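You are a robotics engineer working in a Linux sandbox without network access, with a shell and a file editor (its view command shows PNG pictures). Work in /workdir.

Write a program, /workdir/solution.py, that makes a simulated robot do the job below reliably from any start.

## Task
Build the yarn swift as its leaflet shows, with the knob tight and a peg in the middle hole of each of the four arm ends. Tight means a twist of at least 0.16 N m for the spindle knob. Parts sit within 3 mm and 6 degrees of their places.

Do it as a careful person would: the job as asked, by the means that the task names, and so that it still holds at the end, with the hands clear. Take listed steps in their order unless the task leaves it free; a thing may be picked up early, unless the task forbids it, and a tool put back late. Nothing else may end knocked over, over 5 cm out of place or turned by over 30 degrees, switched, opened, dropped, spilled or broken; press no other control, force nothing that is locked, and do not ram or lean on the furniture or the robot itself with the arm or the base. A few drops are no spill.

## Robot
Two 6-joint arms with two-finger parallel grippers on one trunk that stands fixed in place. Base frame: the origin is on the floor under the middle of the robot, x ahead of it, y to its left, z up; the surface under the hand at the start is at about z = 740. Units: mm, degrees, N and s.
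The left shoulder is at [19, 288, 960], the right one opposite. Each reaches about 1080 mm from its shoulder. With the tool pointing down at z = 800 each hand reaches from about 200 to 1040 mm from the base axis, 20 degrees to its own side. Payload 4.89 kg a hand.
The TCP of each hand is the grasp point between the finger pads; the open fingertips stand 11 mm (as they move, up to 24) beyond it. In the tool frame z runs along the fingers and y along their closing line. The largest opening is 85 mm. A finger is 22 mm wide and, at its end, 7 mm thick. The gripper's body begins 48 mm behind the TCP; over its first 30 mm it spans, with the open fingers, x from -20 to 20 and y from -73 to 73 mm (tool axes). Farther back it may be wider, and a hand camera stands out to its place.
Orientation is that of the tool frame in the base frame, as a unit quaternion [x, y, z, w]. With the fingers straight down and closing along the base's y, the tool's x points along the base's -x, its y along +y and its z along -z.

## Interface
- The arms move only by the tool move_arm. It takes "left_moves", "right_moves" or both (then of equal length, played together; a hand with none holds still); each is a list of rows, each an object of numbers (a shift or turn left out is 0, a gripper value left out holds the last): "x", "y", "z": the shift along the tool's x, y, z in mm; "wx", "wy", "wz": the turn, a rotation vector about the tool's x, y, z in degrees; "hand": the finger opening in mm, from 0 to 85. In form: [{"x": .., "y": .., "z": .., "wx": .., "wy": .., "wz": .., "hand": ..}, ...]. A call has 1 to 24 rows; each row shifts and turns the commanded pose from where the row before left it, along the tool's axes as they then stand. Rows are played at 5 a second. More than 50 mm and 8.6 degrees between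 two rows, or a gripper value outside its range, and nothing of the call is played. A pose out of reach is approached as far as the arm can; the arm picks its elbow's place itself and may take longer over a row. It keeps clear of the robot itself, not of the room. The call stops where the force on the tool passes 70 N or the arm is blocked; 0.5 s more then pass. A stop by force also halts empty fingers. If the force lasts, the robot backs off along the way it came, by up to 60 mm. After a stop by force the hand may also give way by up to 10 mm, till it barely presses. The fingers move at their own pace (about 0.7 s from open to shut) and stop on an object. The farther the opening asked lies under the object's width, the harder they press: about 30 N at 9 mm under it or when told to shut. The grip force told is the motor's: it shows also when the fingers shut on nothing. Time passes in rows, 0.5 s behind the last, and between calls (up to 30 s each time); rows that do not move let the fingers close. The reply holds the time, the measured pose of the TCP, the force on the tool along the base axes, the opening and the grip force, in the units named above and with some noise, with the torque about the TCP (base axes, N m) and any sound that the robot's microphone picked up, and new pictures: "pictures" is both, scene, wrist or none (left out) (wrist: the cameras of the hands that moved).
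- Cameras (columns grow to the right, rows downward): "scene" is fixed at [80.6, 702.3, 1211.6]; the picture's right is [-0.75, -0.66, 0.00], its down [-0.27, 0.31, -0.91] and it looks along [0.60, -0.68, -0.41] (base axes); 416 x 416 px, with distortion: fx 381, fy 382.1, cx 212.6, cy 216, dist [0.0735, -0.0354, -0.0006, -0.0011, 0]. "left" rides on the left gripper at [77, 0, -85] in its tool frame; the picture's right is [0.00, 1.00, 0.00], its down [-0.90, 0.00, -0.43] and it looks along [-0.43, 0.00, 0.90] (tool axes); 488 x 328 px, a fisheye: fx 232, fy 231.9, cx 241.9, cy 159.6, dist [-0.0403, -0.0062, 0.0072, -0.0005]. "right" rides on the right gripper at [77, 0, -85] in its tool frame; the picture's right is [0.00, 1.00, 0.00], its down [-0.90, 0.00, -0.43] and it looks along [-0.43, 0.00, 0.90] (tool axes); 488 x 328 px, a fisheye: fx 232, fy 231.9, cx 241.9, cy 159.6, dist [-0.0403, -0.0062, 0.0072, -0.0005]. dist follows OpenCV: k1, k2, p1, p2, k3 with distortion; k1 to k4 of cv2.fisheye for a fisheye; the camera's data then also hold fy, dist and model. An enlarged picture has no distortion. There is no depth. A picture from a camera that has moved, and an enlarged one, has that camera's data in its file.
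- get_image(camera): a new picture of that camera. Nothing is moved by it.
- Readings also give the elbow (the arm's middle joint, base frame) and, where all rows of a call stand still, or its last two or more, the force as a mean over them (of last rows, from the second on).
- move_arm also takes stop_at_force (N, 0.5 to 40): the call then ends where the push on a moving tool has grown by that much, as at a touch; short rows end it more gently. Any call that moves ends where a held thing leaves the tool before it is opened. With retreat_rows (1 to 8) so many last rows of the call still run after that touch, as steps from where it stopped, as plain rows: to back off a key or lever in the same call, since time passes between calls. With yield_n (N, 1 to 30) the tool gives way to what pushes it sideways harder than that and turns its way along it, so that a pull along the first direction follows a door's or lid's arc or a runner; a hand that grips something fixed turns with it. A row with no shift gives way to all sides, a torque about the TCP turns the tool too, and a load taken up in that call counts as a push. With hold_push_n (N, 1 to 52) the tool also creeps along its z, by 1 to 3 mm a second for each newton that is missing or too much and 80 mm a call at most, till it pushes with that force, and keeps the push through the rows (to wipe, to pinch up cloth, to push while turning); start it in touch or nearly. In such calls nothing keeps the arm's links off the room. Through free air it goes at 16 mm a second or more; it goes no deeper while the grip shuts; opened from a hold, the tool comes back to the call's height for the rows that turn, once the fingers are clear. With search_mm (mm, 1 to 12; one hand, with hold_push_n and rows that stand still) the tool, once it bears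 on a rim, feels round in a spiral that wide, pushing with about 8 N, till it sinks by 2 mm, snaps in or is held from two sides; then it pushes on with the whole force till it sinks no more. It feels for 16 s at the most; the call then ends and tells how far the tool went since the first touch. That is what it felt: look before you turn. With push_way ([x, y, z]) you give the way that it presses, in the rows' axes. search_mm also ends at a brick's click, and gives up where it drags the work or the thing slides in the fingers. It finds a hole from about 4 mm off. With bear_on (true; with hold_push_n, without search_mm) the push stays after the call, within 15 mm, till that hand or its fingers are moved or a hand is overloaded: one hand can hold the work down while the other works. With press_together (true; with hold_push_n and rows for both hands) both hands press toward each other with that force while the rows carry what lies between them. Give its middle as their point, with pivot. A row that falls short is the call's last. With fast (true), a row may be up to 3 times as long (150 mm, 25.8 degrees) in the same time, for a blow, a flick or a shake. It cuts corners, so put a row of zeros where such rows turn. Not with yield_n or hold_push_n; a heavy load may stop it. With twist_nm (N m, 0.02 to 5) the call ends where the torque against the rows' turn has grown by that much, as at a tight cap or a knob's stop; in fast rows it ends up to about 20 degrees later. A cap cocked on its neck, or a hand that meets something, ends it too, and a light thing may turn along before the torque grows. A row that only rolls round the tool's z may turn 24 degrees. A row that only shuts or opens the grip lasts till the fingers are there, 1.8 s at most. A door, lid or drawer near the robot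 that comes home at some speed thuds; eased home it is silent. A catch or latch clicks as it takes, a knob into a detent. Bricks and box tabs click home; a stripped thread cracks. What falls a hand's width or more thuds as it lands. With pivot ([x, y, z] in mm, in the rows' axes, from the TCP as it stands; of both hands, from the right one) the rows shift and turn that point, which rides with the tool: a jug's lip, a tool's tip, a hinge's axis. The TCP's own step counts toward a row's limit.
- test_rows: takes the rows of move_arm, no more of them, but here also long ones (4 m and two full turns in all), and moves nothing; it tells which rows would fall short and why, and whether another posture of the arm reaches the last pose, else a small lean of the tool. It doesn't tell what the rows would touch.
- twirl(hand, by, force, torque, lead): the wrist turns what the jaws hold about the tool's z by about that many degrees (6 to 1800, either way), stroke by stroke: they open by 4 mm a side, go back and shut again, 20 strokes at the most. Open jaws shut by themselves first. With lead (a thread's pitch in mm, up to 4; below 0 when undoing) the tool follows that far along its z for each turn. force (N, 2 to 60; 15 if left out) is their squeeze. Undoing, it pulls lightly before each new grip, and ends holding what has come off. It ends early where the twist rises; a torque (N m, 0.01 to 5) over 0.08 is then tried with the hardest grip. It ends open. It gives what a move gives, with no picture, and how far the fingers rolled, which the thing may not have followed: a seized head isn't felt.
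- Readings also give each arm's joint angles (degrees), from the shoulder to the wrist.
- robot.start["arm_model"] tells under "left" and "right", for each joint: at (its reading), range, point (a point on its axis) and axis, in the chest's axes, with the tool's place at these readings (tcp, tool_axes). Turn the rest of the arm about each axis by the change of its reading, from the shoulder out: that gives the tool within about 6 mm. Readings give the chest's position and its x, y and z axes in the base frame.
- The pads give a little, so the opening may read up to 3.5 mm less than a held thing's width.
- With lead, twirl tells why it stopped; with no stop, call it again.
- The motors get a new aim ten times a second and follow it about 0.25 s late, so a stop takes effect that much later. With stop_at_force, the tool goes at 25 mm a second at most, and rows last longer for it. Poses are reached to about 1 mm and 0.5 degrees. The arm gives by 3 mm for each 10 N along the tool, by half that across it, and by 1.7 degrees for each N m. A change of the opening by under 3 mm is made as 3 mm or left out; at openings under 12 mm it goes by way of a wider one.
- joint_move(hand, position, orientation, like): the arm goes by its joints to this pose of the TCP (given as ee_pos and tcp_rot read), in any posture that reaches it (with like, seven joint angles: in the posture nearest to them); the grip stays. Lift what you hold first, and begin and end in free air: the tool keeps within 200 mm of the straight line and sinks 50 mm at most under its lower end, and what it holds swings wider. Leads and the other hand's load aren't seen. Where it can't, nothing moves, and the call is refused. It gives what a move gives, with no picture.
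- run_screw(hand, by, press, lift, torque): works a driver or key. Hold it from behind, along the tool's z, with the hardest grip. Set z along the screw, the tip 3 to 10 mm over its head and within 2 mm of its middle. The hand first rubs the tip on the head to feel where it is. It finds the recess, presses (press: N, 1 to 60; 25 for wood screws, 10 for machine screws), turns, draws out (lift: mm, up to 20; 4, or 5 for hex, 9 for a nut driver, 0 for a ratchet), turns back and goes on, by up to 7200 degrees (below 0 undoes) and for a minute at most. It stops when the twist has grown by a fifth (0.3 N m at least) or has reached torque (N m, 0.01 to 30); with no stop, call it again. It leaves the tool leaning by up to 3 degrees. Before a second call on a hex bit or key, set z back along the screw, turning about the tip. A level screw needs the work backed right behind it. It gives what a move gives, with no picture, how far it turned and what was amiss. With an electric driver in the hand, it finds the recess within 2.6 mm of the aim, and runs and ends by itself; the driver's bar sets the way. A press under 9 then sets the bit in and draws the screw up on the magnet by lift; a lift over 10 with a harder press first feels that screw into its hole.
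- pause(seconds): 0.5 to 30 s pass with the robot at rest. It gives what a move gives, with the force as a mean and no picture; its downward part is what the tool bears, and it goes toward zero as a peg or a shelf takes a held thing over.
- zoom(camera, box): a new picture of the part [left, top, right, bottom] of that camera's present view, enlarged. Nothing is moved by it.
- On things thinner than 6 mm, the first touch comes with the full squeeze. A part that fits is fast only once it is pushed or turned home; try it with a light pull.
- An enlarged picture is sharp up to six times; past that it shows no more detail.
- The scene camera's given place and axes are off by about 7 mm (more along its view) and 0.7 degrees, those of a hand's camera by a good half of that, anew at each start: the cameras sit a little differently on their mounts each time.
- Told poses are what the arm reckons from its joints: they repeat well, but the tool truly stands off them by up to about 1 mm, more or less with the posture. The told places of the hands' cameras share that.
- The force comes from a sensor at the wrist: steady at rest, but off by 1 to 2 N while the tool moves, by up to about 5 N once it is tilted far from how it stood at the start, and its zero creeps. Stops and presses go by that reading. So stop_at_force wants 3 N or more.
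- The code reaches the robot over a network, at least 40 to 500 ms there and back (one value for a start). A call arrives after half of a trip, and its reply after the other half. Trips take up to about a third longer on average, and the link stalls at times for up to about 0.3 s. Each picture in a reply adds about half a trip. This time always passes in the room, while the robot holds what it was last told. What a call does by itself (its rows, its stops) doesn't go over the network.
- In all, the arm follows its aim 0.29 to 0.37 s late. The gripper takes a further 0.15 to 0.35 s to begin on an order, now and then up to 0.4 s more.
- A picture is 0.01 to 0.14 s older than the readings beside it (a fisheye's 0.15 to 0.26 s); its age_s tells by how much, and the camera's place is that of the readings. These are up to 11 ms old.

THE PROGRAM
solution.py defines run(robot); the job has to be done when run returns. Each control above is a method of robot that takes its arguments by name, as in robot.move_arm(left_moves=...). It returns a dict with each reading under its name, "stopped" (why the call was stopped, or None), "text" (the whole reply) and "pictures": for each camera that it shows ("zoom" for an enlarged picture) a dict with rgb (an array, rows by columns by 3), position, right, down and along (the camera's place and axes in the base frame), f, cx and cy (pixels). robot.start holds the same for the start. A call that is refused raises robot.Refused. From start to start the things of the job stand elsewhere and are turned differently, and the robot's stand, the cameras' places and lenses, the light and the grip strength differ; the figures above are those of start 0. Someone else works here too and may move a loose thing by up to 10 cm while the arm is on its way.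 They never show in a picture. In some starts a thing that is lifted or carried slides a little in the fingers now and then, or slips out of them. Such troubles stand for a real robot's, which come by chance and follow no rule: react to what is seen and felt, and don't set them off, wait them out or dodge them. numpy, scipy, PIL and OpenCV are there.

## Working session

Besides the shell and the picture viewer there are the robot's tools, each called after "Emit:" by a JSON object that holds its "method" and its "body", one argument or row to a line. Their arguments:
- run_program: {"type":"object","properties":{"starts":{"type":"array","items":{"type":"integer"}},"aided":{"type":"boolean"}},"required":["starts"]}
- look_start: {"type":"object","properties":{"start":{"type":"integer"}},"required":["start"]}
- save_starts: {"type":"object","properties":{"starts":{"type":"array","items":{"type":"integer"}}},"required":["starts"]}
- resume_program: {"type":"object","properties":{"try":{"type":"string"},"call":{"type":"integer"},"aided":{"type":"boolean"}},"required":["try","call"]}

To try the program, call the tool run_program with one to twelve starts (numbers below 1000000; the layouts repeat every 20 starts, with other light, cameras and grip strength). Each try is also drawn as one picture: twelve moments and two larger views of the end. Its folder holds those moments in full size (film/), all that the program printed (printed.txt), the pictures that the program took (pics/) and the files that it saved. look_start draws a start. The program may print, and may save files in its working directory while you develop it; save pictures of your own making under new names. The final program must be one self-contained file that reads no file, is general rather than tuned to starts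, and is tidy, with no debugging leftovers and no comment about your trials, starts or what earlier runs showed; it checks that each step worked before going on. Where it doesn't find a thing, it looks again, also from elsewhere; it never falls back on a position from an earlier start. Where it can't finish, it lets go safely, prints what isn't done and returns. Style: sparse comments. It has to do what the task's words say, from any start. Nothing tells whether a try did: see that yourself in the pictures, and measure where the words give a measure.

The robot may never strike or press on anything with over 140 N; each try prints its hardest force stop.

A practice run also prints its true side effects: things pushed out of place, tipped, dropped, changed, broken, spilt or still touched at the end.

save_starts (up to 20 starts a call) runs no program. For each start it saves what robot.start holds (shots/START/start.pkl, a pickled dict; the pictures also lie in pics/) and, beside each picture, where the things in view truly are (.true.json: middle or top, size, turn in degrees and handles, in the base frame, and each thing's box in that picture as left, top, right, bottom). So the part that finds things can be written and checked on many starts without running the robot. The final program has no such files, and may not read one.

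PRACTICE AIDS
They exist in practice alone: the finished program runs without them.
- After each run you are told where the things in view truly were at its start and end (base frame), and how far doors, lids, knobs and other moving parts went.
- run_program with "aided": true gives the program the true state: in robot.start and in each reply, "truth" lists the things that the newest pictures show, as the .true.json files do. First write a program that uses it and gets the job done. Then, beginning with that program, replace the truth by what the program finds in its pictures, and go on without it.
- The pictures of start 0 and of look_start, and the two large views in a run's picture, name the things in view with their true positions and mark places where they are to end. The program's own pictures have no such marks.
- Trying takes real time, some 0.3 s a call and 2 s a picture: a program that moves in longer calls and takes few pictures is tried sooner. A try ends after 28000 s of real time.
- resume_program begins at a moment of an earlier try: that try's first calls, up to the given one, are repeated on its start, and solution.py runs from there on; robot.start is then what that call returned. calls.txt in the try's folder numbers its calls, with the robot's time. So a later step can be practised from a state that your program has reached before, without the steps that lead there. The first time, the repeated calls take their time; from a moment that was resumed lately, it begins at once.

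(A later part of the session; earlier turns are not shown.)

```bash
cd /workdir && wc -l src/*.py && cat src/g_job.py
```

```text
   89 src/a_base.py
  155 src/b_hand.py
  189 src/c_shapes.py
  111 src/d_fit.py
   70 src/e_find.py
  626 src/f_bench.py
  400 src/g_job.py
 1640 total


# ---------------------------------------------------------------- the job

TIGHT = 0.26  # N m
SAG = 12.0  # how far an arm's middle hole sinks as the arms tip on the spindle


class Job(Planner):
    def wanted(self):
        """What should be in sight on the mat; what is hardest to mistake comes first."""
        away = self.built + [load.kind for load in self.loads()]
        parts = [kind for kind in (*ORDER[:2], 'dark arm', 'pale arm', 'collar', 'knob') if kind not in away]
        return ['stand'] + ['swift'] * bool(self.built) + parts + ['peg']

    # ------------------------------------------------------------ handling

    def descend(self, hand, goal, kind):
        if not hand.move(goal, settle=2, stop_at_force=4):
            raise Trouble(f'the hand touched something on its way down to the {kind}')

    def close_on(self, hand, kind):
        hand.grip(max(WIDTHS[kind] - 12, 0))
        note('gripped', kind, hand.side, hand.width, hand.force)  #dev
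        if abs(hand.width + 1 - WIDTHS[kind]) > 4:
            raise Trouble(f'the fingers did not close on the {kind}')

    def pick(self, way):
        hand, thing, others = way.hand, way.thing, self.things(but=way.thing)
        self.give_way_to(hand)
        self.travel(hand, shift(z=HOVER) @ thing.pose @ way.grip, WIDTHS[thing.kind] + 14)
        for height, play in ((35, 8), (0, 3)):
            thing = self.inspect(thing, self.close_ups(hand, thing), thing.play(play), others)
            self.descend(hand, shift(z=height) @ thing.pose @ way.grip, thing.kind)
        self.close_on(hand, thing.kind)
        self.take_off(way.thing)
        held = inv(hand.pose) @ thing.pose
        hand.held = thing.at(shift(y=-(held @ way.grip)[1, 3]) @ held)  # the fingers centre it
        on_spindle = self.built and norm((thing.pose - self.base)[:2, 3]) < 8
        hand.rise(MAT_Z + TIP + 14 - thing.place[2] if on_spindle else LIFT, step=12)

    def release(self, hand, kind):
        hand.held = None
        hand.grip(WIDTHS[kind] + 14)
        hand.rise(HOVER - 10, step=25, settle=2)

    def put(self, hand, goal):
        """Lays the held part on the mat, or stands a peg in its stand. At a pinch it lets go where the part touches."""
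        self.travel(hand, shift(z=LIFT) @ goal @ inv(hand.held.pose))
        before, seen = hand.load, self.measure_load(hand)
        if norm((hand.load.surface - before.surface)[:, :2]).max() > 30:
            raise Trouble(f'the {before.kind} has slid too far in the fingers')
        tool = goal @ inv(hand.held.pose)
        if hand.held.kind == 'peg' and hand.load.upright:
            hand.arrive(shift(z=TENON + 5) @ tool)
            self.lower(hand, goal[2, 3])
        elif hand.move(shift(z=8) @ tool, stop_at_force=4):
            hand.move(shift(z=-5) @ tool, step=2, stop_at_force=3)
        load = hand.load
        note('put', load.kind, say(inv(goal) @ load.pose), hand.force)  #dev
        if load.place[2] > goal[2, 3] + (15 if load.fallen else 6) and seen and not self.variety:
            raise Trouble(f'something is in the way of the {load.kind}')
        self.release(hand, load.kind)
        load = load.at(shift(*(load.pose - goal)[:2, 3]) @ goal)
        self.loose.append(self.inspect(load, self.close_ups(hand, load), load.play(6), self.things()))

    def lower(self, hand, height):
        """Slides the held part down to this height, feeling for the hole or the notch where it catches."""
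        for attempt in range(5):
            hand.rise(height - 3 - hand.load.place[2], step=2, stop_at_force=3)
            short = hand.load.place[2] - height
            note('lower', hand.held.kind, short, hand.force, bool(hand.stopped))  #dev
            if short < 3.5 or attempt == 4:
                return short < 3.5
            push = {'hold_push_n': 3, 'push_way': (-hand.aim[2, :3]).tolist()}
            if short < 12 and (hand.held.kind, attempt % 2) in (('cross foot', 0), ('cross foot', 1), ('dark arm', 1)):
                hand.follow([turn(Z, a, hand.load.place) @ hand.aim for a in (1, 2, 1, 0, -1, -2, -1, 0)], **push)
            else:
                hand.follow([hand.aim] * 2, search_mm=2 + attempt // 2, **push)
            note('felt', hand.load.place[2] - height, hand.force)  #dev

    def stack(self, hand, goal):
        """Sets the held part on the spindle."""
        kind = hand.held.kind
        facing, above = inv(self.seat(kind)) @ goal, TIP - SEATS[kind][2, 3]
        for _ in range(3):
            self.locate(self.look_twice(hand, shift(z=above + 14) @ goal @ inv(hand.held.pose), self.top()))
            seen = self.measure_load(hand)
            goal = self.seat(kind) @ facing
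            tool = goal @ inv(hand.held.pose)
            if not seen or clearance(gripper(WIDTHS[kind] + 14).surface, [tool], self.swift())[0] < 1.5:
                raise Trouble(f'the {kind} has slid too far in the fingers')
            hand.arrive(shift(z=above + 5) @ tool)
            down = self.lower(hand, goal[2, 3] + (6 if kind == 'knob' else 0))
            if hand.load.place[2] < MAT_Z + TIP - 6:
                # the feet may have been dragged along
                self.base = shift(*(hand.load.pose - goal)[:2, 3]) @ self.base
                note('dragged', (hand.load.pose - goal)[:2, 3])  #dev
            if down:
                break
            hand.rise(MAT_Z + TIP + 14 - hand.load.place[2], step=10, settle=2)
        else:
            raise Trouble(f'the {kind} would not go on the spindle')
        self.release(hand, kind)
        self.find_on_spindle(hand, kind)
        if kind not in self.built:
            raise Trouble(f'the {kind} is not seated')

    # ------------------------------------------------------------ feet, collar and arms

    def get_ready(self):
        if self.mat is None:
            self.find_mat()
        if raw := [hand for hand in self.hands if not hand.calibrated]:
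            self.survey(['stand', 'pale arm'])
        for hand in raw:
            self.calibrate(hand)
        self.survey(self.wanted())

    def build(self):
        if not self.built:
            self.base = self.choose_site()
        for _ in range(18):
            if self.built == ORDER:
                return
            if way := self.next_move():
                self.bring(way)
            elif self.built:
                self.drag(self.way_to_room(lambda trial: trial.rehearse() < np.inf))
            else:
                break
        raise Trouble('no way to bring the parts to their places')

    def bring(self, way):
        self.pick(way)
        if norm((way.goal - self.base)[:2, 3]) > 1:
            self.put(way.hand, way.goal)
        elif self.built:
            self.stack(way.hand, way.goal)
        else:
            self.put(way.hand, way.goal)
            self.base = self.loose.pop().pose
            self.built.append(way.thing.kind)

    def over_hub(self, way=(0, 0, 0)):
        """Brings a hand over the spindle, its fingers closing along this way, and measures where the swift stands."""
        tool = level(*self.base[:2, 3], MAT_Z + 165, wrap(np.degrees(np.arctan2(-way[0], way[1])), 180)) @ DOWN
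        ends = shift(z=-35) @ [tool, shift(*way) @ tool]
        hand = min(self.hands, key=lambda hand: hand.posture(ends)[0].max() + norm((hand.pose - self.base)[:3, 3]) / 4)
        self.give_way_to(hand)
        self.travel(hand, tool, 46)
        self.locate(self.close_ups(hand, self.top()))
        return hand

    def slide(self, hand, way):
        if norm(way) > 8:
            self.base = shift(*way) @ self.base
            if not hand.move(shift(*way) @ hand.aim, stop_at_force=12):
                raise Trouble('the swift caught on something')

    def drag(self, way):
        """Slides the swift over the mat by its knob, or by the tip of its spindle."""
        note('DRAG', way)  #dev
        hand, kind = self.over_hub(way), 'knob' if 'knob' in self.built else 'spindle foot'
        self.descend(hand, shift(*(self.base - hand.aim)[:3, 3] + 93 * Z) @ hand.aim, kind)
        self.close_on(hand, kind)
        self.slide(hand, way)
        self.release(hand, kind)
        self.locate(self.close_ups(hand, self.top()), 14)

    # ------------------------------------------------------------ the knob

    def take_knob(self, hand):
        """Grips the knob with the wrist wound back; tells the twist that the sensor shows without load."""
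        tools = np.array([level(*self.base[:2, 3], MAT_Z + 96, yaw) @ DOWN for yaw in range(0, 360, 2)])
        tool = tools[np.argmin(np.abs(hand.posture(tools)[1] - hand.sign * (ROLL - 3)))]
        if norm((hand.pose - tool)[:3, 3]) > 15:
            self.travel(hand, shift(z=40) @ tool, 46)
            self.descend(hand, tool, 'knob')
        else:
            hand.grip(42)
            hand.roll(hand.sign * (hand.posture(hand.aim)[1] - hand.posture(tool)[1]), 23)
            hand.move(shift(3, 3, 3) @ tool, tool)
        zero = hand.twist
        self.close_on(hand, 'knob')
        return zero

    def stroke(self, hand):
        """Turns the knob step by step, by nearly a turn or till it is tight; tells the twist on it."""
        zero = self.take_knob(hand)
        hand.rise(-1.2)
        twist = firm = 0
        while twist < TIGHT and firm < 12 and hand.sign * hand.posture(hand.aim)[1] > 18 - ROLL:
            firm = firm + 1 if twist > 0.07 else 0
            if firm in (3, 5, 7, 9):
                # the feet turn along on the mat unless they are pressed down
                hand.rise(-1.5)
            hand.roll(4 if firm else 18, 9)
            twist = hand.twist - zero
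            note('  twist', twist, hand.force) if twist > 0.07 else None  #dev
        note('stroke', twist, hand.force, hand.width)  #dev
        return twist

    def tighten(self):
        """Runs the knob on, slides the swift by it to where the arms can turn, and makes it tight."""
        hand = self.over_hub()
        for count in range(11):
            twist = self.stroke(hand)
            if count == 1 or (count == 0 and twist >= TIGHT):
                self.slide(hand, self.turning_site(hand) - self.base[:3, 3])
            if twist >= TIGHT:
                break
        self.release(hand, 'knob')
        views = self.close_ups(hand, self.top())
        self.locate(views, 14)
        knob = Thing('knob', self.seat('knob'))
        found = self.inspect(knob, views, (0.7, 0.7, 12, 0, 0, 0), [self.top()])
        if twist < TIGHT or found.place[2] > knob.place[2] + 3:
            raise Trouble('the knob did not get tight')
        self.tight = True

    # ------------------------------------------------------------ the pegs

    def turn_arms(self, spin):
        """Turns the arms to this angle on the feet, holding one of them near the hub."""
        def arc(end, angle):
            tool = self.hole(end) @ shift(-85, 0, 10) @ DOWN
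            return [turn(Z, a, self.base[:3, 3]) @ tool for a in np.linspace(0, angle, int(abs(angle) / 7) + 2)]

        def strain(hand, end, angle):
            stretch, roll = hand.posture(shift(z=HOVER) @ arc(end, angle))
            return max(np.abs(np.unwrap(roll, period=360)).max() - ROLL, stretch.max() - REACH) + abs(angle) / 10

        if not self.turns_freely():
            self.drag(self.way_to_room(Planner.turns_freely))
        angle = wrap(spin - self.spin)
        ways = product(self.hands, range(4), (angle, angle - 360 * np.sign(angle)))
        hand, end, angle = min(ways, key=lambda way: strain(*way))
        self.give_way_to(hand)
        self.travel(hand, shift(z=HOVER) @ arc(end, angle)[0], 44)
        self.locate(self.close_ups(hand, self.top()), 8)
        poses = arc(end, angle + wrap(spin - self.spin - angle))
        self.descend(hand, poses[0], 'arm')
        self.close_on(hand, 'pale arm')
        self.spin = spin
        if not hand.follow(poses[1:] + poses[-1:], stop_at_force=12):
            raise Trouble('the arms do not turn freely')
        self.release(hand, 'pale arm')
        self.locate(self.close_ups(hand, self.top()), 8)

    def find_hole(self, hand, end, hover):
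        """Goes over a middle hole and measures its mouth; the arms may hang to one side."""
        arm = Thing('dark arm' if end % 2 else 'pale arm', self.hole(end) @ shift(-145, 0, -16))
        views = self.look_twice(hand, hover, arm, 145)
        tip = 3.5 if self.filled else 1
        found = self.inspect(arm, views, (4, 4, 0.5, tip, tip, 5), self.all_but(arm.kind))
        self.follow_arm(arm, found)
        return found.pose @ shift(145, 0, 16)

    def peg_depth(self, hand):
        self.measure_load(hand, 0.5)
        return MAT_Z + 64 - SAG - hand.load.place[2] - 0.35 * hand.force[2]

    def press_peg(self, hand, mouth):
        """Pushes the held peg in and tells how deep it went. The arm tips under any push, so the peg leans along."""
        hand.rise(MAT_Z + 41 - hand.load.place[2], step=1.5, stop_at_force=3)
        note('peg touch', apply(inv(mouth), hand.load.place), MAT_Z + 64 - hand.load.place[2], hand.force, bool(hand.stopped))  #dev
        hand.move(turn(mouth[:3, 1], 5.5, hand.load.place + 2 * Z) @ hand.aim, step=2)
        hand.move(shift(*-44 * hand.load.pose[:3, 2]) @ hand.aim, step=2, stop_at_force=18)
        depth = self.peg_depth(hand)
        note('peg push', 0, depth, apply(inv(mouth), hand.load.place), hand.force, bool(hand.stopped))  #dev
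        for force in (18, 23, 28):
            if 3 < depth < TENON - 1.5:
                # a wedged peg is rocked home
                angles, pivot = (0, 0, 0, 0, 1, 2, 3, 2, 1, 0, -1, -2, -3, -2, -1, 0), hand.load.place + 6 * Z
                hand.follow([turn(mouth[:3, 1], a, pivot) @ hand.aim for a in angles], hold_push_n=force)
                depth = self.peg_depth(hand)
                note('peg push', force, depth, apply(inv(mouth), hand.load.place), hand.force, bool(hand.stopped))  #dev
        return depth

    def set_peg(self, hand, goal):
        end = min(self.empty(), key=lambda end: norm((self.hole(end) - goal)[:3, 3]))
        facing = inv(self.hole(end)) @ goal
        for _ in range(4):
            mouth = self.find_hole(hand, end, shift(z=TENON + 20) @ self.hole(end) @ facing @ inv(hand.held.pose))
            if not self.measure_load(hand):
                raise Trouble('the peg has slid too far in the fingers')
            tool = level(*mouth[:3, 3], yaw_of(hand.load.pose)) @ inv(hand.held.pose)
            hand.arrive(shift(z=5) @ tool)
            depth = self.press_peg(hand, mouth)
            if depth > TENON / 2:
                break
            hand.move(shift(z=20) @ tool, step=3, settle=3)
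        else:
            raise Trouble('a peg would not go into its hole')
        hand.move(shift(z=MAT_Z + 64 - TENON - (tool @ hand.held.pose)[2, 3]) @ tool, step=2, settle=2)
        note('peg level', hand.force)  #dev
        self.release(hand, 'peg')
        if not self.sees(hand, self.peg_in(end), self.things(), 3):
            raise Trouble('a peg did not stay in its hole')
        self.filled.append(end)
        if depth < TENON - 3:
            self.stuck.append(TENON - depth)

    def set_pegs(self):
        for _ in range(18):
            if not self.empty():
                break
            way, spin = self.next_peg()
            if way is None:
                self.drag(self.way_to_room(lambda trial: trial.next_peg()[0]))
            elif spin != self.spin:
                self.turn_arms(spin)
            else:
                self.pick(way)
                (self.put if way.thing.fallen else self.set_peg)(way.hand, way.goal)
        if self.empty():
            raise Trouble('no way to bring a peg to an empty hole')
        if abs(wrap(self.spin, 180)) > 3:
            self.turn_arms(self.spin - wrap(self.spin, 180))

    # ------------------------------------------------------------ mishaps

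    def lay_aside(self, hand):
        """Puts the held part on a spare spot. A small one that is held too askew for that is let down in the open."""
        load, fingers = hand.load, gripper(WIDTHS[hand.held.kind] + 14).surface
        self.give_way_to(hand)
        for spot in self.spare_spots(load):
            goals = alike(load.kind, spot)
            tools = goals @ inv(hand.held.pose)
            stretch, roll = hand.posture(shift(z=HOVER) @ tools)
            good = (stretch < REACH + 5) & (np.abs(roll) < ROLL) & ~awkward(shift(z=4) @ tools, fingers)
            good &= clearance(fingers, tools, self.things()) > 2
            if good.any():
                return self.put(hand, goals[np.where(good, stretch + np.abs(roll), np.inf).argmin()])
        if load.kind in ROUND and (spots := self.open_spots(load)):
            self.travel(hand, shift(*(spots[0] - load.axes)[:2, 3]) @ hand.aim)
            self.set_down(hand)
        raise Trouble(f'no good place for the {load.kind}')

    def set_down(self, hand):
        """The last resort: lowers the held part till it touches something, and lets go."""
        hand.rise(MAT_Z - 5 - hand.load.surface[:, 2].min(), stop_at_force=3)
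        self.release(hand, hand.held.kind)

    def back_off(self, hand):
        if hand.pose[2, 3] < MAT_Z + 200:
            if not hand.held:
                hand.grip(min(max(hand.width + 10, 22), 85))
            hand.rise(MAT_Z + 205 - hand.pose[2, 3], step=15)

    def recover(self):
        """After a mishap: hands up, a new look at everything, and a held part laid aside."""
        for hand in self.hands:
            self.back_off(hand)
        site = self.base
        if site is not None:
            self.survey(self.wanted())
        for hand in self.hands:
            if hand.held:
                self.lay_aside(hand)
        if len(self.built) == 1 and np.abs(apply(self.base, 130 * ring(2)) - apply(site, 130 * ring(2))).max() > 15:
            self.loose.append(Thing(self.built.pop(), self.base))

    def leave(self, hand):
        for step in (self.back_off, self.lay_aside, self.set_down, self.rest):
            with suppress(Trouble, self.robot.Refused):
                if self.mat is not None and (hand.held or step not in (self.lay_aside, self.set_down)):
                    step(hand)

    def work(self, steps):
        """Does the steps, with a new look after each mishap, and leaves the hands empty and clear."""
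        mishaps = Counter()
        while steps and sum(mishaps.values()) < 20 and self.variety < 4:
            try:
                if mishaps:
                    self.recover()
                while steps:
                    steps[0]()
                    steps.pop(0)
                    self.variety = 0
            except (Trouble, self.robot.Refused) as trouble:
                print('Mishap:', trouble)
                note('TROUBLE', trouble)  #dev
                self.variety = mishaps[str(trouble), len(self.filled)]
                mishaps[str(trouble), len(self.filled)] += 1
        for hand in sorted(self.hands, key=lambda hand: not hand.held):
            self.leave(hand)

    def undone(self):
        faults = [f'the {kind} is not fitted' for kind in ORDER if kind not in self.built]
        faults += ['the knob is not tight'] * (not self.tight)
        faults += [f'{len(self.empty())} of the arm ends have no peg'] * bool(self.empty())
        return faults + [f'a peg is stuck {short:.0f} mm short of home' for short in self.stuck]


def run(robot):
    job = Job(robot)
    job.work([job.get_ready, job.build, job.tighten, job.set_pegs])
    print('Not done: ' + '; '.join(job.undone()) if job.undone() else 'The swift is built.')
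```

```bash
cd /workdir && cat src/f_bench.py
```

```text
# ---------------------------------------------------------------- ways to handle the parts

HOVER, LIFT = 80, 34
Way = namedtuple('Way', 'cost hand thing grip goal')


def over(a, b):
    return np.maximum(a - b, 0)


def cheapest(ways):
    return min(filter(None, ways), key=lambda way: way.cost, default=None)


@cache
def grips(kind, fallen=False):
    """Tool poses to take a part at, in its own frame, and a cost for each."""
    height = {'spindle foot': 39, 'collar': 19, 'knob': 18, 'peg': 67}.get(kind)
    if fallen:
        radius = WIDTHS[kind] / 2
        ways = [(height - (3 if lean <= 90 else 7), 0, 0, sign * lean, (26 if lean == 90 else 32.5) - radius, 0)
                for lean in (35, 45, 55, 90, 125, 135, 145) for sign in (-1, 1)]
    elif height:
        yaws, leans = [0] if kind in ROUND else range(0, 180, 15), [0] if kind == 'peg' else (0, -22, 22)
        ways = [(height, yaw, 0, lean, 12, abs(lean) / 8) for lean in leans for yaw in yaws]
    else:
        # bars are taken beside their hole
        ways = [(16 + abs(lean) / 8, 0, 24 + 0.4 * WIDTHS[kind] + more, lean, 12, more / 10 + abs(lean) / 8)
                for more, lean in ((0, 0), (18, 0), (0, -20), (20, 20))]
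    poses = [level(0, 0, z, yaw) @ DOWN @ shift(-beside) @ turn(Y, lean) @ shift(z=-depth)
             for z, yaw, beside, lean, depth, _ in ways]
    return np.array(poses), np.array(ways)[:, -1]


def alike(kind, pose):
    """The poses that are the same for this part."""
    return [pose @ turn(Z, yaw) for yaw in range(0, 360, 15 if kind in ROUND and abs(pose[2, 2]) > 0.7 else 180)]


def on_side(kind):
    """A round part lying along x, about its middle."""
    return shift(z=WIDTHS[kind] / 2) @ turn(Y, 90) @ shift(z=-SHAPES[kind].high[2] / 2)


def dropped(guess):
    """How a part that was dropped may lie at this place: on its side, upside down, or with an end propped up."""
    if guess.kind == 'peg':
        ways = [level(0, 0, abs(lean) / 2, yaw) @ turn(Y, lean, 8 * Z) @ on_side('peg')
                for lean in (0, -12, 12) for yaw in (0, 180)]
    elif guess.kind in ROUND:
        ways = [turn(Z, yaw) @ on_side(guess.kind) for yaw in range(0, 360, 20)]
        ways += [turn(Y, 180, 13 * Z)] * (guess.kind == 'knob')
    else:
        ways = [shift(z=12) @ turn(Y, lean) for lean in (-4, 4)]
    return [guess.at(guess.pose @ way) for way in ways]


def slid(load, pads):
    """How a part that is held by a round rod may have swung, sunk and spun."""
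    swung = [pads @ turn(Y, lean) @ inv(pads) @ load.pose for lean in (0, -18, 18)]
    yaws = [0] if load.kind in ROUND else range(-84, 90, 14)
    return [load.at(pose @ level(0, 0, -sunk, yaw)) for pose, sunk, yaw in product(swung, (0, 18, 36), yaws)]


def awkward(tools, fingers):
    """Whether the hand would touch the mat at these poses, or lie too flat."""
    lowest = (tools[..., 2, :3] @ fingers.T).min(-1) + tools[..., 2, 3]
    return (lowest < MAT_Z + 1) | (tools[..., 2, 2] > -0.5)


def footprint(kind):
    x, y, _ = SHAPES[kind].high
    if kind in ROUND:
        return ring(12) * x + 8 * Z
    return lattice(np.linspace(-x, x, int(x / 7)), (-y, y)).reshape(-1, 3) + 8 * Z


def room(kind, poses, stage):
    """For a part lying at these poses in the swift's frame: its gap, and its hand's, to the swift's first parts."""
    zones = [rod(62, -99, 99)]
    for earlier in ORDER[:stage]:
        x, y, _ = np.abs(apply(SEATS[earlier], SHAPES[earlier].high))
        zones.append(block(-x, x, -y, y, -99, 99))
    built = [Thing('zone', shift(), Shape(zones))]
    fingers = apply(grips(kind)[0][0], lattice(np.linspace(-20, 20, 3), np.linspace(-66, 66, 7)).reshape(-1, 3))
    yaws = range(0, 180, 30) if kind in ROUND else (0, 180)
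    for_hand = [clearance(apply(turn(Z, yaw), fingers), poses, built) for yaw in yaws]
    return np.minimum(clearance(footprint(kind), poses, built), np.max(for_hand, 0))


# ---------------------------------------------------------------- what lies where

class Bench:
    """Keeps track of the things, and moves the hands between them."""

    def __init__(self, robot):
        self.robot = robot
        self.hands = [Hand(robot, 'left'), Hand(robot, 'right')]
        self.mat = self.base = None
        self.loose, self.built, self.filled, self.stuck = [], [], [], []
        self.spin, self.tight = 0.0, False

    def hole(self, end):
        """The mouth of the middle hole in one of the arm ends 0 to 3; the even ones are the pale arm's."""
        return self.base @ turn(Z, self.spin + 90 * end) @ shift(145, 0, 64)

    def stand_places(self):
        return [self.part('stand').pose @ shift(x, y, 16 - TENON) for x, y in product((-30, 30), repeat=2)]

    def seat(self, kind):
        return self.base @ turn(Z, self.spin if 'arm' in kind else 0) @ SEATS[kind]

    def peg_in(self, end):
        return Thing('peg', self.hole(end) @ shift(z=-TENON))

    def empty(self):
        return [end for end in range(4) if end not in self.filled]

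    def swift(self):
        return [Thing(kind, self.seat(kind)) for kind in self.built] + [self.peg_in(end) for end in self.filled]

    def part(self, kind):
        return next((thing for thing in self.loose if thing.kind == kind), None)

    def take_off(self, part):
        self.loose = [thing for thing in self.loose if thing.kind != part.kind or norm(thing.place - part.place) > 25]

    def things(self, but=None):
        rest = copy(self)
        if but:
            rest.take_off(but)
        return rest.loose + self.swift() + [Thing('behind', self.mat)]

    def all_but(self, word):
        return [thing for thing in self.things() if word not in thing.kind]

    def loads(self):
        return [hand.load for hand in self.hands if hand.held]

    def fixtures(self):
        return [thing for thing in self.things() if thing.kind not in SEATS]

    def nearest(self, place):
        return min(self.hands, key=lambda hand: norm(hand.pose[:3, 3] - place))

    def routes(self, start, goal):
        """Lists of stops between two poses, the most direct first."""
        yield [start, goal]
        low, high = sorted((start[2, 3], goal[2, 3]))
        for height in [*np.arange(high, 1120, 15), *np.arange(high - 30, low, -30)]:
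            up, over = (shift(z=height - T[2, 3]) @ T for T in (start, goal))
            way = over[:3, 3] - up[:3, 3]
            for bend in ([], [shift(*way) @ up], [shift(*-way) @ over]):
                yield [start] * int(height < start[2, 3]) + [up, *bend, over] + [goal] * int(height < goal[2, 3])

    def route(self, hand, goal, opening=None):
        """A low way to a pose that is clear of everything: its margin, and its stops or None."""
        points = gripper(round(max(hand.width, opening or 0))).surface
        points = np.r_[points, hand.held.surface] if hand.held else points
        best, route = 3, None
        for stops in self.routes(hand.aim, goal):
            poses = stops[:1] + [T for a, b in zip(stops, stops[1:]) for T in hand.line(a, b, 12)]
            merit = min(12, REACH + 17 - hand.posture(poses)[0].max())
            if merit > best + 0.5 and (merit := min(merit, clearance(points, poses, self.things()).min())) > best + 0.5:
                best, route = merit, stops
            if best > 11.5:
                break
        return best, route

    def travel(self, hand, goal, opening=None):
        if opening and opening < hand.width - 8:
            hand.grip(opening)
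        margin, route = self.route(hand, goal, opening)
        if route is None:
            raise Trouble(f'no clear way for the {hand.side} hand')
        note('travel', hand.side, margin, route[0][2, 3], len(route)) if margin < 11.5 else None  #dev
        stops = [b for a, b in zip([hand.aim, *route], route) if not np.allclose(a, b) and not np.allclose(b, goal)]
        hand.move(*stops, goal, step=22 if hand.held else 45, opening=opening, settle=2)

    def rest(self, hand):
        goal = self.mat @ level(-150, 430 * hand.sign, 270) @ DOWN
        if norm((hand.pose - goal)[:3, 3]) > 30:
            self.travel(hand, goal)

    def give_way_to(self, hand):
        self.rest(self.hands[1 - self.hands.index(hand)])


class Lookout(Bench):
    """Finds and measures the things."""

    def find_mat(self):
        views = [View(picture) for picture in self.robot.start['pictures'].values()]
        for spread in (200, 320, None):
            found = next(candidates('mat', views, shift(680, 0, MAT_Z), (450, 800), np.arange(-15, 16, 1.5), 6), None)
            note('mat', found and (say(found[0].pose), found[1]))  #dev
            if found and found[1] > 0.28:
                self.mat = found[0].pose
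                return
            if spread is None:
                raise Trouble('the mat with the parts was not found')
            for hand in self.hands:
                hand.move(level(620, spread * hand.sign, 1100) @ DOWN, settle=2)
            views = [hand.look() for hand in self.hands]

    def survey(self, wanted):
        """Finds the wanted things anew, and looks from other places for what is missing."""
        missing, known = list(wanted), self.loose
        self.loose = [thing for thing in known if thing.kind not in wanted]
        for x, y, z, yaw in ((-40, 210, 300, 0), (40, 170, 260, 0), (-50, 300, 230, -25), (-20, 150, 280, 40)):
            for hand in self.hands:
                lookout = self.mat @ level(x, y * hand.sign, z, yaw * hand.sign) @ DOWN
                self.travel(hand, lookout, None if hand.held else 85)
            views = [hand.look() for hand in self.hands]
            if 'stand' in missing:
                found = next(candidates('mat', views, self.mat, (230, 470), np.arange(-2, 2.1, 0.5)), None)
                self.mat = found[0].pose if found else self.mat
            missing = [kind for kind in missing if not self.find(kind, views)]
            if not missing:
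                return
        self.loose += [thing for thing in known if thing.kind in missing]
        raise Trouble('not found: ' + ', '.join(missing))

    def find(self, kind, views):
        if kind == 'swift':
            return self.find_swift(views)
        if kind == 'peg':
            return self.find_pegs(views)
        due = self.built and ORDER[:len(self.built) + 1] == [*self.built, kind]
        if due and self.find_on_spindle(self.nearest(self.base[:3, 3]), kind):
            return True
        thing = self.spot(kind, views, self.things())
        self.loose += [thing] * bool(thing)
        return bool(thing)

    def guesses(self, kind, views, others, height):
        """The likeliest places for a thing at this height: as first seen, as fitted, and the nearest hand."""
        taken = [thing for thing in others if height == 0 and thing.place[2] < MAT_Z + 5]
        found = candidates(kind, views, self.mat @ shift(z=height), (225, 465), np.arange(0, 180, 3))
        free = [(score - 0.15 * (np.abs(apply(inv(self.mat), guess.place)[:2]) > (170, 410)).any(), guess)
                for guess, score in islice(found, 40) if all(thing.gap(guess.place + 5 * Z) > 8 for thing in taken)]
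        ranked = []
        for score, guess in nlargest(12 if kind in ROUND else 3, free, itemgetter(0)):
            eye = min(views, key=lambda view: norm(view.eye - guess.place))
            trial = dropped(guess)[0] if kind == 'peg' else guess
            thing, share = recognise([trial], eye, (10, 10, 0, 0, 0, 3), others)
            ranked.append((score + share * (1 if kind in ROUND else 0.3), guess, thing, self.hands[views.index(eye)]))
        return [entry[1:] for entry in nlargest(3, ranked, itemgetter(0))]

    def spot(self, kind, views, others, height=0):
        """Searches the mat for a thing, and confirms it in an enlarged picture. A dropped part may lie on another."""
        best, merit = None, 0.55
        adrift = kind == 'peg' or (kind in WIDTHS and kind not in self.built and self.base is not None)
        heights = (0, 17) if adrift else (height,)
        for guess, thing, hand in (entry for z in heights for entry in self.guesses(kind, views, others, z)):
            view = hand.zoom(thing.surface)
            thing, share = recognise([thing], view, thing.play(4, 0 if hand.calibrated else 9), others)
            if adrift and (share < 0.8 or kind == 'peg'):
                trials = dropped(guess)
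                awry, better = recognise(trials, view, trials[0].play(12), others)
                note('awry', kind, say(awry.pose), better, off(awry))  #dev
                if better > max(share + 0.1, 0.72) or kind == 'peg':
                    thing, share = awry, better
            note('spot', kind, hand.side, say(thing.pose), share, off(thing))  #dev
            if share > merit and 'foot' in kind:
                # only the spindle tells the two feet apart
                share *= self.sees(hand, Thing('spindle', thing.pose), others) == (kind == 'spindle foot')
            if share > merit:
                best, merit = thing, share
            if merit > (0.8 if adrift else 0.55):
                break
        return best

    def sees(self, hand, thing, others, tip=0, least=0.42):
        """Whether a slender thing stands at about this pose."""
        share = recognise([thing], hand.zoom(thing.surface), (2 + tip, 2 + tip, 2 * tip, tip, tip, 0), others)[1]
        note('sees', thing.kind, share)  #dev
        return share > least

    def find_on_spindle(self, hand, kind):
        """Looks for the next part on the spindle. Seated, it counts as built; caught higher up, as loose."""
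        seat, others = self.seat(kind), self.things()
        views, fits = self.close_ups(hand, Thing(kind, seat)), []
        spread = 1.5, 1.5, 9, 1.5, 1.5, 0 if kind in ROUND else 5
        # the first arm turns freely and may have swung
        for yaw in sorted(range(-88, 90, 8), key=abs) if kind == 'pale arm' else [0]:
            heights = 4, max(60 - SEATS[kind][2, 3], 8)
            fits += [fit(Thing(kind, seat @ level(0, 0, z, yaw)), views, spread, others) for z in heights]
            found, share = best_of(fits)
            if share > 0.75:
                break
        note('on spindle', kind, say(inv(seat) @ found.pose), share, off(found))  #dev
        if share < 0.5:
            return False
        if found.place[2] > seat[2, 3] + (12 if kind == 'knob' else 4):
            self.loose.append(found)
            return True
        self.built.append(kind)
        self.spin += yaw_of(inv(seat) @ found.pose) * ('arm' in kind)
        return True

    def find_pegs(self, views):
        """Pegs stand in their stand or in the arms, unless one has fallen."""
        def missing():
            return 4 - sum(thing.kind == 'peg' for thing in self.things() + self.loads())

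        if not self.part('stand'):
            return False
        self.loose = [thing for thing in self.loose if thing.kind != 'peg']
        hand = self.nearest(self.part('stand').place)
        for pose in sorted(self.stand_places(), key=lambda T: norm((T - hand.pose @ hand.camera)[:3, 3])):
< truncated lines 314-354 >
...us in ((140,) if thing.kind in ROUND else (140, 36))]

    def look_twice(self, hand, goal, thing, middle=0):
        """Goes to a pose by way of one beside it, where the load hides less, with close-ups from both."""
        sides = [goal @ shift(y=y) for y in (-45, 45)]
        beside = max(sides, key=lambda T: self.route(hand, T)[0] - norm((T - hand.aim)[:3, 3]) / 200)
        views = []
        for stop in (beside, goal):
            self.travel(hand, stop)
            views += self.close_ups(hand, thing, middle)
        return views

    def inspect(self, thing, views, spread, others, least=0.5):
        """Measures a thing where it is expected."""
        found, share = fit(thing, views, spread, others)
        note('see', thing.kind, say(inv(thing.pose) @ found.pose), share, off(found))  #dev
        if share < least:
            raise Trouble(f'the {thing.kind} is not where it should be')
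        return found

    def top(self):
        return self.arms() or self.feet()

    def locate(self, views, play=4):
        """Measures where the swift stands and how its arms are turned."""
        if arms := self.arms():
            tip = 3 if self.filled else 1
            self.follow_arm(arms, self.inspect(arms, views, (5, 5, 1, tip, tip, play), self.all_but('arm')))
        spread = (0.3, 0.3, 1, 0, 0, play) if arms else (6, 6, 0.5, 0, 0, play)
        found = self.inspect(self.feet(), views, spread, self.all_but('foot'), 0.3 if arms else 0.5)
        self.spin = wrap(self.spin - wrap(yaw_of(found.pose) - yaw_of(self.base))) if arms else 0.0
        self.base = level(*found.place[:2], MAT_Z, yaw_of(found.pose))

    def follow_arm(self, expected, found):
        self.spin = wrap(self.spin + wrap(yaw_of(found.pose) - yaw_of(expected.pose)))
        self.base = shift(*(found.place - expected.place)[:2]) @ self.base

    def measure_load(self, hand, swing=5):
        """Measures how the held part sits between the fingers. Mostly it can only have sunk or swung."""
        load = hand.load
        views = self.close_ups(hand, load)
        for view in views:
            view.blinds = view.blinds[:1]
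        pads = level(*apply(hand.pose, 12 * Z), np.degrees(np.arctan2(hand.pose[0, 1], -hand.pose[1, 1])))
        found, share = fit(load, views, (0, 1, 14 if load.kind == 'peg' else 5, 0.7, swing, 0.7), [], pads)
        note('load', load.kind, say(inv(load.pose) @ found.pose), share, off(found))  #dev
        if share < 0.65:
            again, better = fit(load, views, (10, 1, 15, 1, 20, 3), [], pads)
            if max(share, better) < 0.45 and load.kind in ('spindle foot', 'peg'):
                again, _ = best_of(fit(trial, views, (4, 1, 11, 1, 11, 8), [], pads) for trial in slid(load, pads))
                again, better = fit(again, views, (4, 1, 5, 2, 6, 3), [], pads)
            note('load again', say(inv(load.pose) @ again.pose), better, off(again))  #dev
            if better > share + 0.12:
                found, share = again, better
        if share > 0.4:
            hand.held = found.at(inv(hand.pose) @ found.pose)
        return share > 0.4

    def calibrate(self, hand):
        arm = self.part('pale arm')
        arm = arm.at(level(*arm.place[:2], MAT_Z, yaw_of(arm.pose)))
        end = np.sign(arm.pose[1, 0]) * hand.sign
        holes = np.array([(end * x, 0, 16) for x in ARM_HOLES[-3:]], float)
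        self.give_way_to(hand)
        views = []
        for yaw, back in ((-90, (70, 40, 162)), (0, (70, -40, 162)), (90, (70, 40, 162)),
                          (90, (30, 0, 75)), (0, (30, 0, 75)), (-90, (30, 0, 75))):
            self.travel(hand, level(*apply(arm.pose, holes[1]), yaw) @ DOWN @ shift(*-np.array(back)))
            views.append(hand.zoom(apply(arm.pose, holes), 20))
        mount = calibrate_mount(views, arm, holes)
        if mount is None:
            raise Trouble(f'the {hand.side} camera could not be calibrated')
        hand.mount, hand.calibrated = mount, True


class Planner(Lookout):
    """Chooses places, hands and grips."""

    def __init__(self, robot):
        super().__init__(robot)
        self.random, self.variety = np.random.default_rng(0), 0

    def places(self, xs, ys, yaws=(0,)):
        """Poses on a grid on the mat."""
        shifts = np.array([shift(x, y) for x, y in product(xs, ys)])
        return (self.mat @ shifts[:, None] @ [turn(Z, yaw) for yaw in yaws]).reshape(-1, 4, 4)

    def at(self, base):
        """How things would stand with the swift there."""
        trial = copy(self)
        trial.base = base
        return trial

    def choose(self, thing, goals, others):
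        """The cheapest way to move a part to one of the goals, or None. After setbacks other ways get a chance."""
        starts, (poses, costs) = alike(thing.kind, thing.pose), grips(thing.kind, thing.fallen)
        ends, count = np.array([*starts, *goals])[:, None] @ poses, len(starts)
        fingers = gripper(WIDTHS[thing.kind] + 14).surface
        gaps = clearance(fingers, ends, others)
        barred = (gaps < 2.5) | awkward(ends, fingers)
        ways = []
        for hand in self.hands:
            stretch, roll = hand.posture(shift(z=HOVER) @ ends)
            cost = over(12, gaps)**2 / 12 + over(stretch, 750) / 40 + (roll / 150)**2
            cost += self.random.random(cost.shape) * self.variety
            cost[barred | (stretch > REACH) | (np.abs(roll) > ROLL)] = np.inf
            cost = costs + (cost + stretch / 800)[:count, None] + cost[count:]
            cost += np.abs(roll[:count, None] - roll[count:]) / 300
            start, goal, grip = np.unravel_index(cost.argmin(), cost.shape)
            if cost.min() < np.inf:
                ways.append(Way(cost.min(), hand, thing.at(starts[start]), poses[grip], goals[goal]))
        return cheapest(ways)

    def spare_spots(self, thing):
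        """Free places, the best first, where a part is out of the way and can be fetched again."""
        kind, others = thing.kind, self.things(but=thing)
        if kind == 'peg':
            yield from (T for T in self.stand_places() if all(norm(other.place - T[:3, 3]) > 15 for other in others))
            return
        poses = self.places(range(-156, 157, 6), range(-390, 391, 15), [0] if kind in ROUND else range(0, 180, 15))
        extent = np.abs(inv(self.mat) @ poses)[:, :2] @ [*SHAPES[kind].high, 1]
        poses = poses[(extent < ((155, 395) if kind in ROUND else (162, 428))).all(1)]
        gaps = clearance(footprint(kind), poses, others)
        poses, gaps = poses[gaps > 7], gaps[gaps > 7]
        if kind in ORDER[1:]:
            gaps = np.minimum(gaps, room(kind, inv(self.base) @ poses, ORDER.index(kind)))
        stretch = np.min([hand.posture(poses @ shift(z=110) @ DOWN)[0] for hand in self.hands], 0)
        cost = norm(poses[:, :3, 3] - thing.place) / 150 + over(24, gaps) / 4 + over(stretch, 700) / 30
        for i in [i for i in np.argsort(cost) if gaps[i] > 7][:60:4]:
            if self.choose(thing.at(poses[i]), alike(kind, self.seat(kind)), self.fixtures()):
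                yield poses[i]

    def open_spots(self, thing):
        """Places with room all round for a small part, the nearest first."""
        spots = self.places(range(-120, 121, 30), range(-330, 331, 30))
        spots = spots[clearance(ring(12) * 45 + 8 * Z, spots, self.things(but=thing)) > 25]
        return sorted(spots, key=lambda T: norm(T[:3, 3] - thing.place))

    def way_to_spare_spot(self, thing):
        for spot in self.spare_spots(thing):
            if not np.allclose(np.abs(inv(spot) @ thing.pose)[:2], np.eye(4)[:2], atol=[0.1, 0.1, 0.5, 12]):
                if way := self.choose(thing, alike(thing.kind, spot), self.things(but=thing)):
                    return way
        return None

    def way_aside(self, thing):
        """The way to a spare spot. A fallen part that cannot be stood up at once is first laid out in the open."""
        way, others = self.way_to_spare_spot(thing), self.things(but=thing)
        if way or not thing.fallen:
            return way
        for spot, yaw in product(self.open_spots(thing)[:15:3], range(0, 360, 45)):
            way = self.choose(thing, [spot @ turn(Z, yaw) @ on_side(thing.kind)], others)
            if way and self.after(way).way_to_spare_spot(thing.at(way.goal)):
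                return way
        return None

    def after(self, way):
        """How things would stand after this move."""
        trial = copy(self)
        trial.take_off(way.thing)
        if norm((way.goal - self.base)[:2, 3]) < 1:
            trial.built = [*self.built, way.thing.kind]
        else:
            trial.loose.append(way.thing.at(way.goal))
        return trial

    def next_move(self):
        """The way to move the next part of the leaflet, or else one that has to make way or to be stood up."""
        thing, *later = (self.part(kind) for kind in ORDER[len(self.built):])
        for other in later:
            if other.fallen or room(other.kind, [inv(self.base) @ other.pose], len(self.built) + 1)[0] < 5:
                return self.way_aside(other)
        goals, others = alike(thing.kind, self.seat(thing.kind)), self.things(but=thing)
        if not thing.fallen and (way := self.choose(thing, goals, others)):
            return way
        for other in later:
            if not thing.fallen and self.choose(thing, goals, [t for t in others if t is not other]):
                return self.way_aside(other)
        return self.way_aside(thing)

    def rehearse(self, limit=80):
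        """What it would cost to build the rest of the swift where it stands."""
        trial, total = self, 0 if self.arm_gaps([self.base])[0] > 10 else np.inf
        while len(trial.built) < len(ORDER) and total < limit:
            way = trial.next_move()
            if way is None:
                return np.inf
            trial, total = trial.after(way), total + way.cost + 2
        return total if total < limit else np.inf

    def arm_gaps(self, sites):
        arms = np.concatenate([apply(SEATS[kind], footprint(kind)) for kind in ('pale arm', 'dark arm')])
        return clearance(arms, sites, self.fixtures())

    def turning_gaps(self, sites):
        return clearance(ring(120) * 201 + 45 * Z, sites, self.fixtures())

    def turns_freely(self):
        return self.turning_gaps([self.base])[0] > 6

    def choose_site(self):
        """Where to set the spindle foot down: clear of the fixtures, within reach, and few parts have to make way."""
        sites = self.places(range(-30, 91, 5), range(-150, 251, 10), range(0, 180, 5))
        feet = np.abs(apply(inv(self.mat), sites[:, None, :3, 3] + 130 * ring(4) @ sites[:, :3, :3].transpose(0, 2, 1)))
        gaps = self.arm_gaps(sites)
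        good = (gaps > 12) & (feet[..., 0].max(1) < 160)
        sites, cost = sites[good], over(25, gaps[good]) / 15
        for stage, kind in enumerate(ORDER):
            if stage:
                gaps = room(kind, inv(sites) @ self.part(kind).pose, stage)
                cost += np.where(gaps < 8, 5, over(25, gaps) / 12)
            stretch = np.min([np.maximum(hand.posture(sites @ shift(z=120) @ DOWN)[0],
                                         hand.posture(shift(*self.part(kind).place + 90 * Z) @ DOWN)[0] - 25)
                              for hand in self.hands], 0)
            cost += over(stretch, 740) / 50
        best, site = 50 + 20 * self.variety, None
        for attempt in range(30):
            i = cost.argmin()
            total = self.at(sites[i]).rehearse(best - cost[i]) + cost[i]
            if total < best:
                best, site = total, sites[i]
            if site is not None and attempt >= 5:
                break
            cost[np.abs(sites - sites[i])[:, :2].reshape(-1, 8) @ [100, 0, 0, 1, 100, 0, 0, 1] < 45] = np.inf
        if site is None:
            raise Trouble('no room for the swift on the mat')
        note('site', say(inv(self.mat) @ site), best)  #dev
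        return site

    def turning_site(self, hand):
        """The nearest place where the arms turn all round, and where this hand and the pegs' hand reach."""
        poses = self.places(range(-30, 60, 5), range(-200, 201, 5))
        hubs, gaps = poses[:, :3, 3], self.turning_gaps(poses)
        other = min(self.hands, key=lambda hand: hand.posture(self.part('stand').pose @ DOWN)[0])
        arc = [turn(Z, angle * -other.sign) @ shift(145, 0, 155) @ DOWN for angle in range(135, 300, 20)]
        stretch = other.posture(poses[:, None] @ arc)[0].max(1)
        stretch = np.maximum(stretch, hand.posture(poses @ shift(z=130) @ DOWN)[0])
        cost = over(28, gaps) / 8 + over(stretch, 720) / 30 + norm(hubs - self.base[:3, 3]) / 200
        cost[(gaps < 12) | (stretch > REACH)] = np.inf
        if cost.min() == np.inf:
            raise Trouble('no room for the arms to turn')
        note('turning site', apply(inv(self.mat), hubs[cost.argmin()]), gaps[cost.argmin()], stretch[cost.argmin()])  #dev
        return hubs[cost.argmin()]

    def way_to_room(self, good):
        """The shortest clear way to drag the swift to a place that passes this test."""
        body = apply(inv(self.base), np.concatenate([thing.surface for thing in self.swift()]))
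        others = [*self.loose, Thing('behind', self.mat)]
        least = min(5, clearance(body, [self.base], others)[0] - 0.5)
        for way in sorted((self.places(range(-30, 46, 25), range(-200, 251, 25)) - self.base)[:, :3, 3], key=norm):
            path = [shift(*way * k) @ self.base for k in np.linspace(0, 1, int(norm(way) / 8) + 2)]
            if norm(way) > 20 and clearance(body, path, others).min() > least and good(self.at(path[-1])):
                return way
        raise Trouble('no room to go on, wherever the swift stands')

    def peg_ways(self, spin):
        """For each empty arm end, with the arms turned so, the best way to bring a peg there."""
        trial = copy(self)
        trial.spin, ways = spin, []
        for end in self.empty():
            goals = [trial.hole(end) @ level(0, 0, -TENON, yaw) for yaw in (0, 180)]
            pegs = [thing for thing in self.loose if thing.kind == 'peg' and thing.upright]
            ways.append(cheapest(trial.choose(peg, goals, trial.things(but=peg)) for peg in pegs))
        return list(filter(None, ways))

    def next_peg(self):
        """The way to move the next peg, or None, and the arms' angle for it: over the feet, or the swift would tip."""
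        way = cheapest(self.way_aside(thing) for thing in self.loose if thing.fallen)
        if way or (abs(wrap(self.spin, 90)) < 10 and (way := cheapest(self.peg_ways(self.spin)))):
            return way, self.spin
        ways = {spin: self.peg_ways(spin) for spin in (0, 180, 90, -90) if abs(wrap(spin - self.spin)) > 9}
        spin = max(ways, key=lambda spin: len(ways[spin]) - spin % 180 / 200 - abs(wrap(spin - self.spin)) / 900)
        return cheapest(ways[spin]), spin
```

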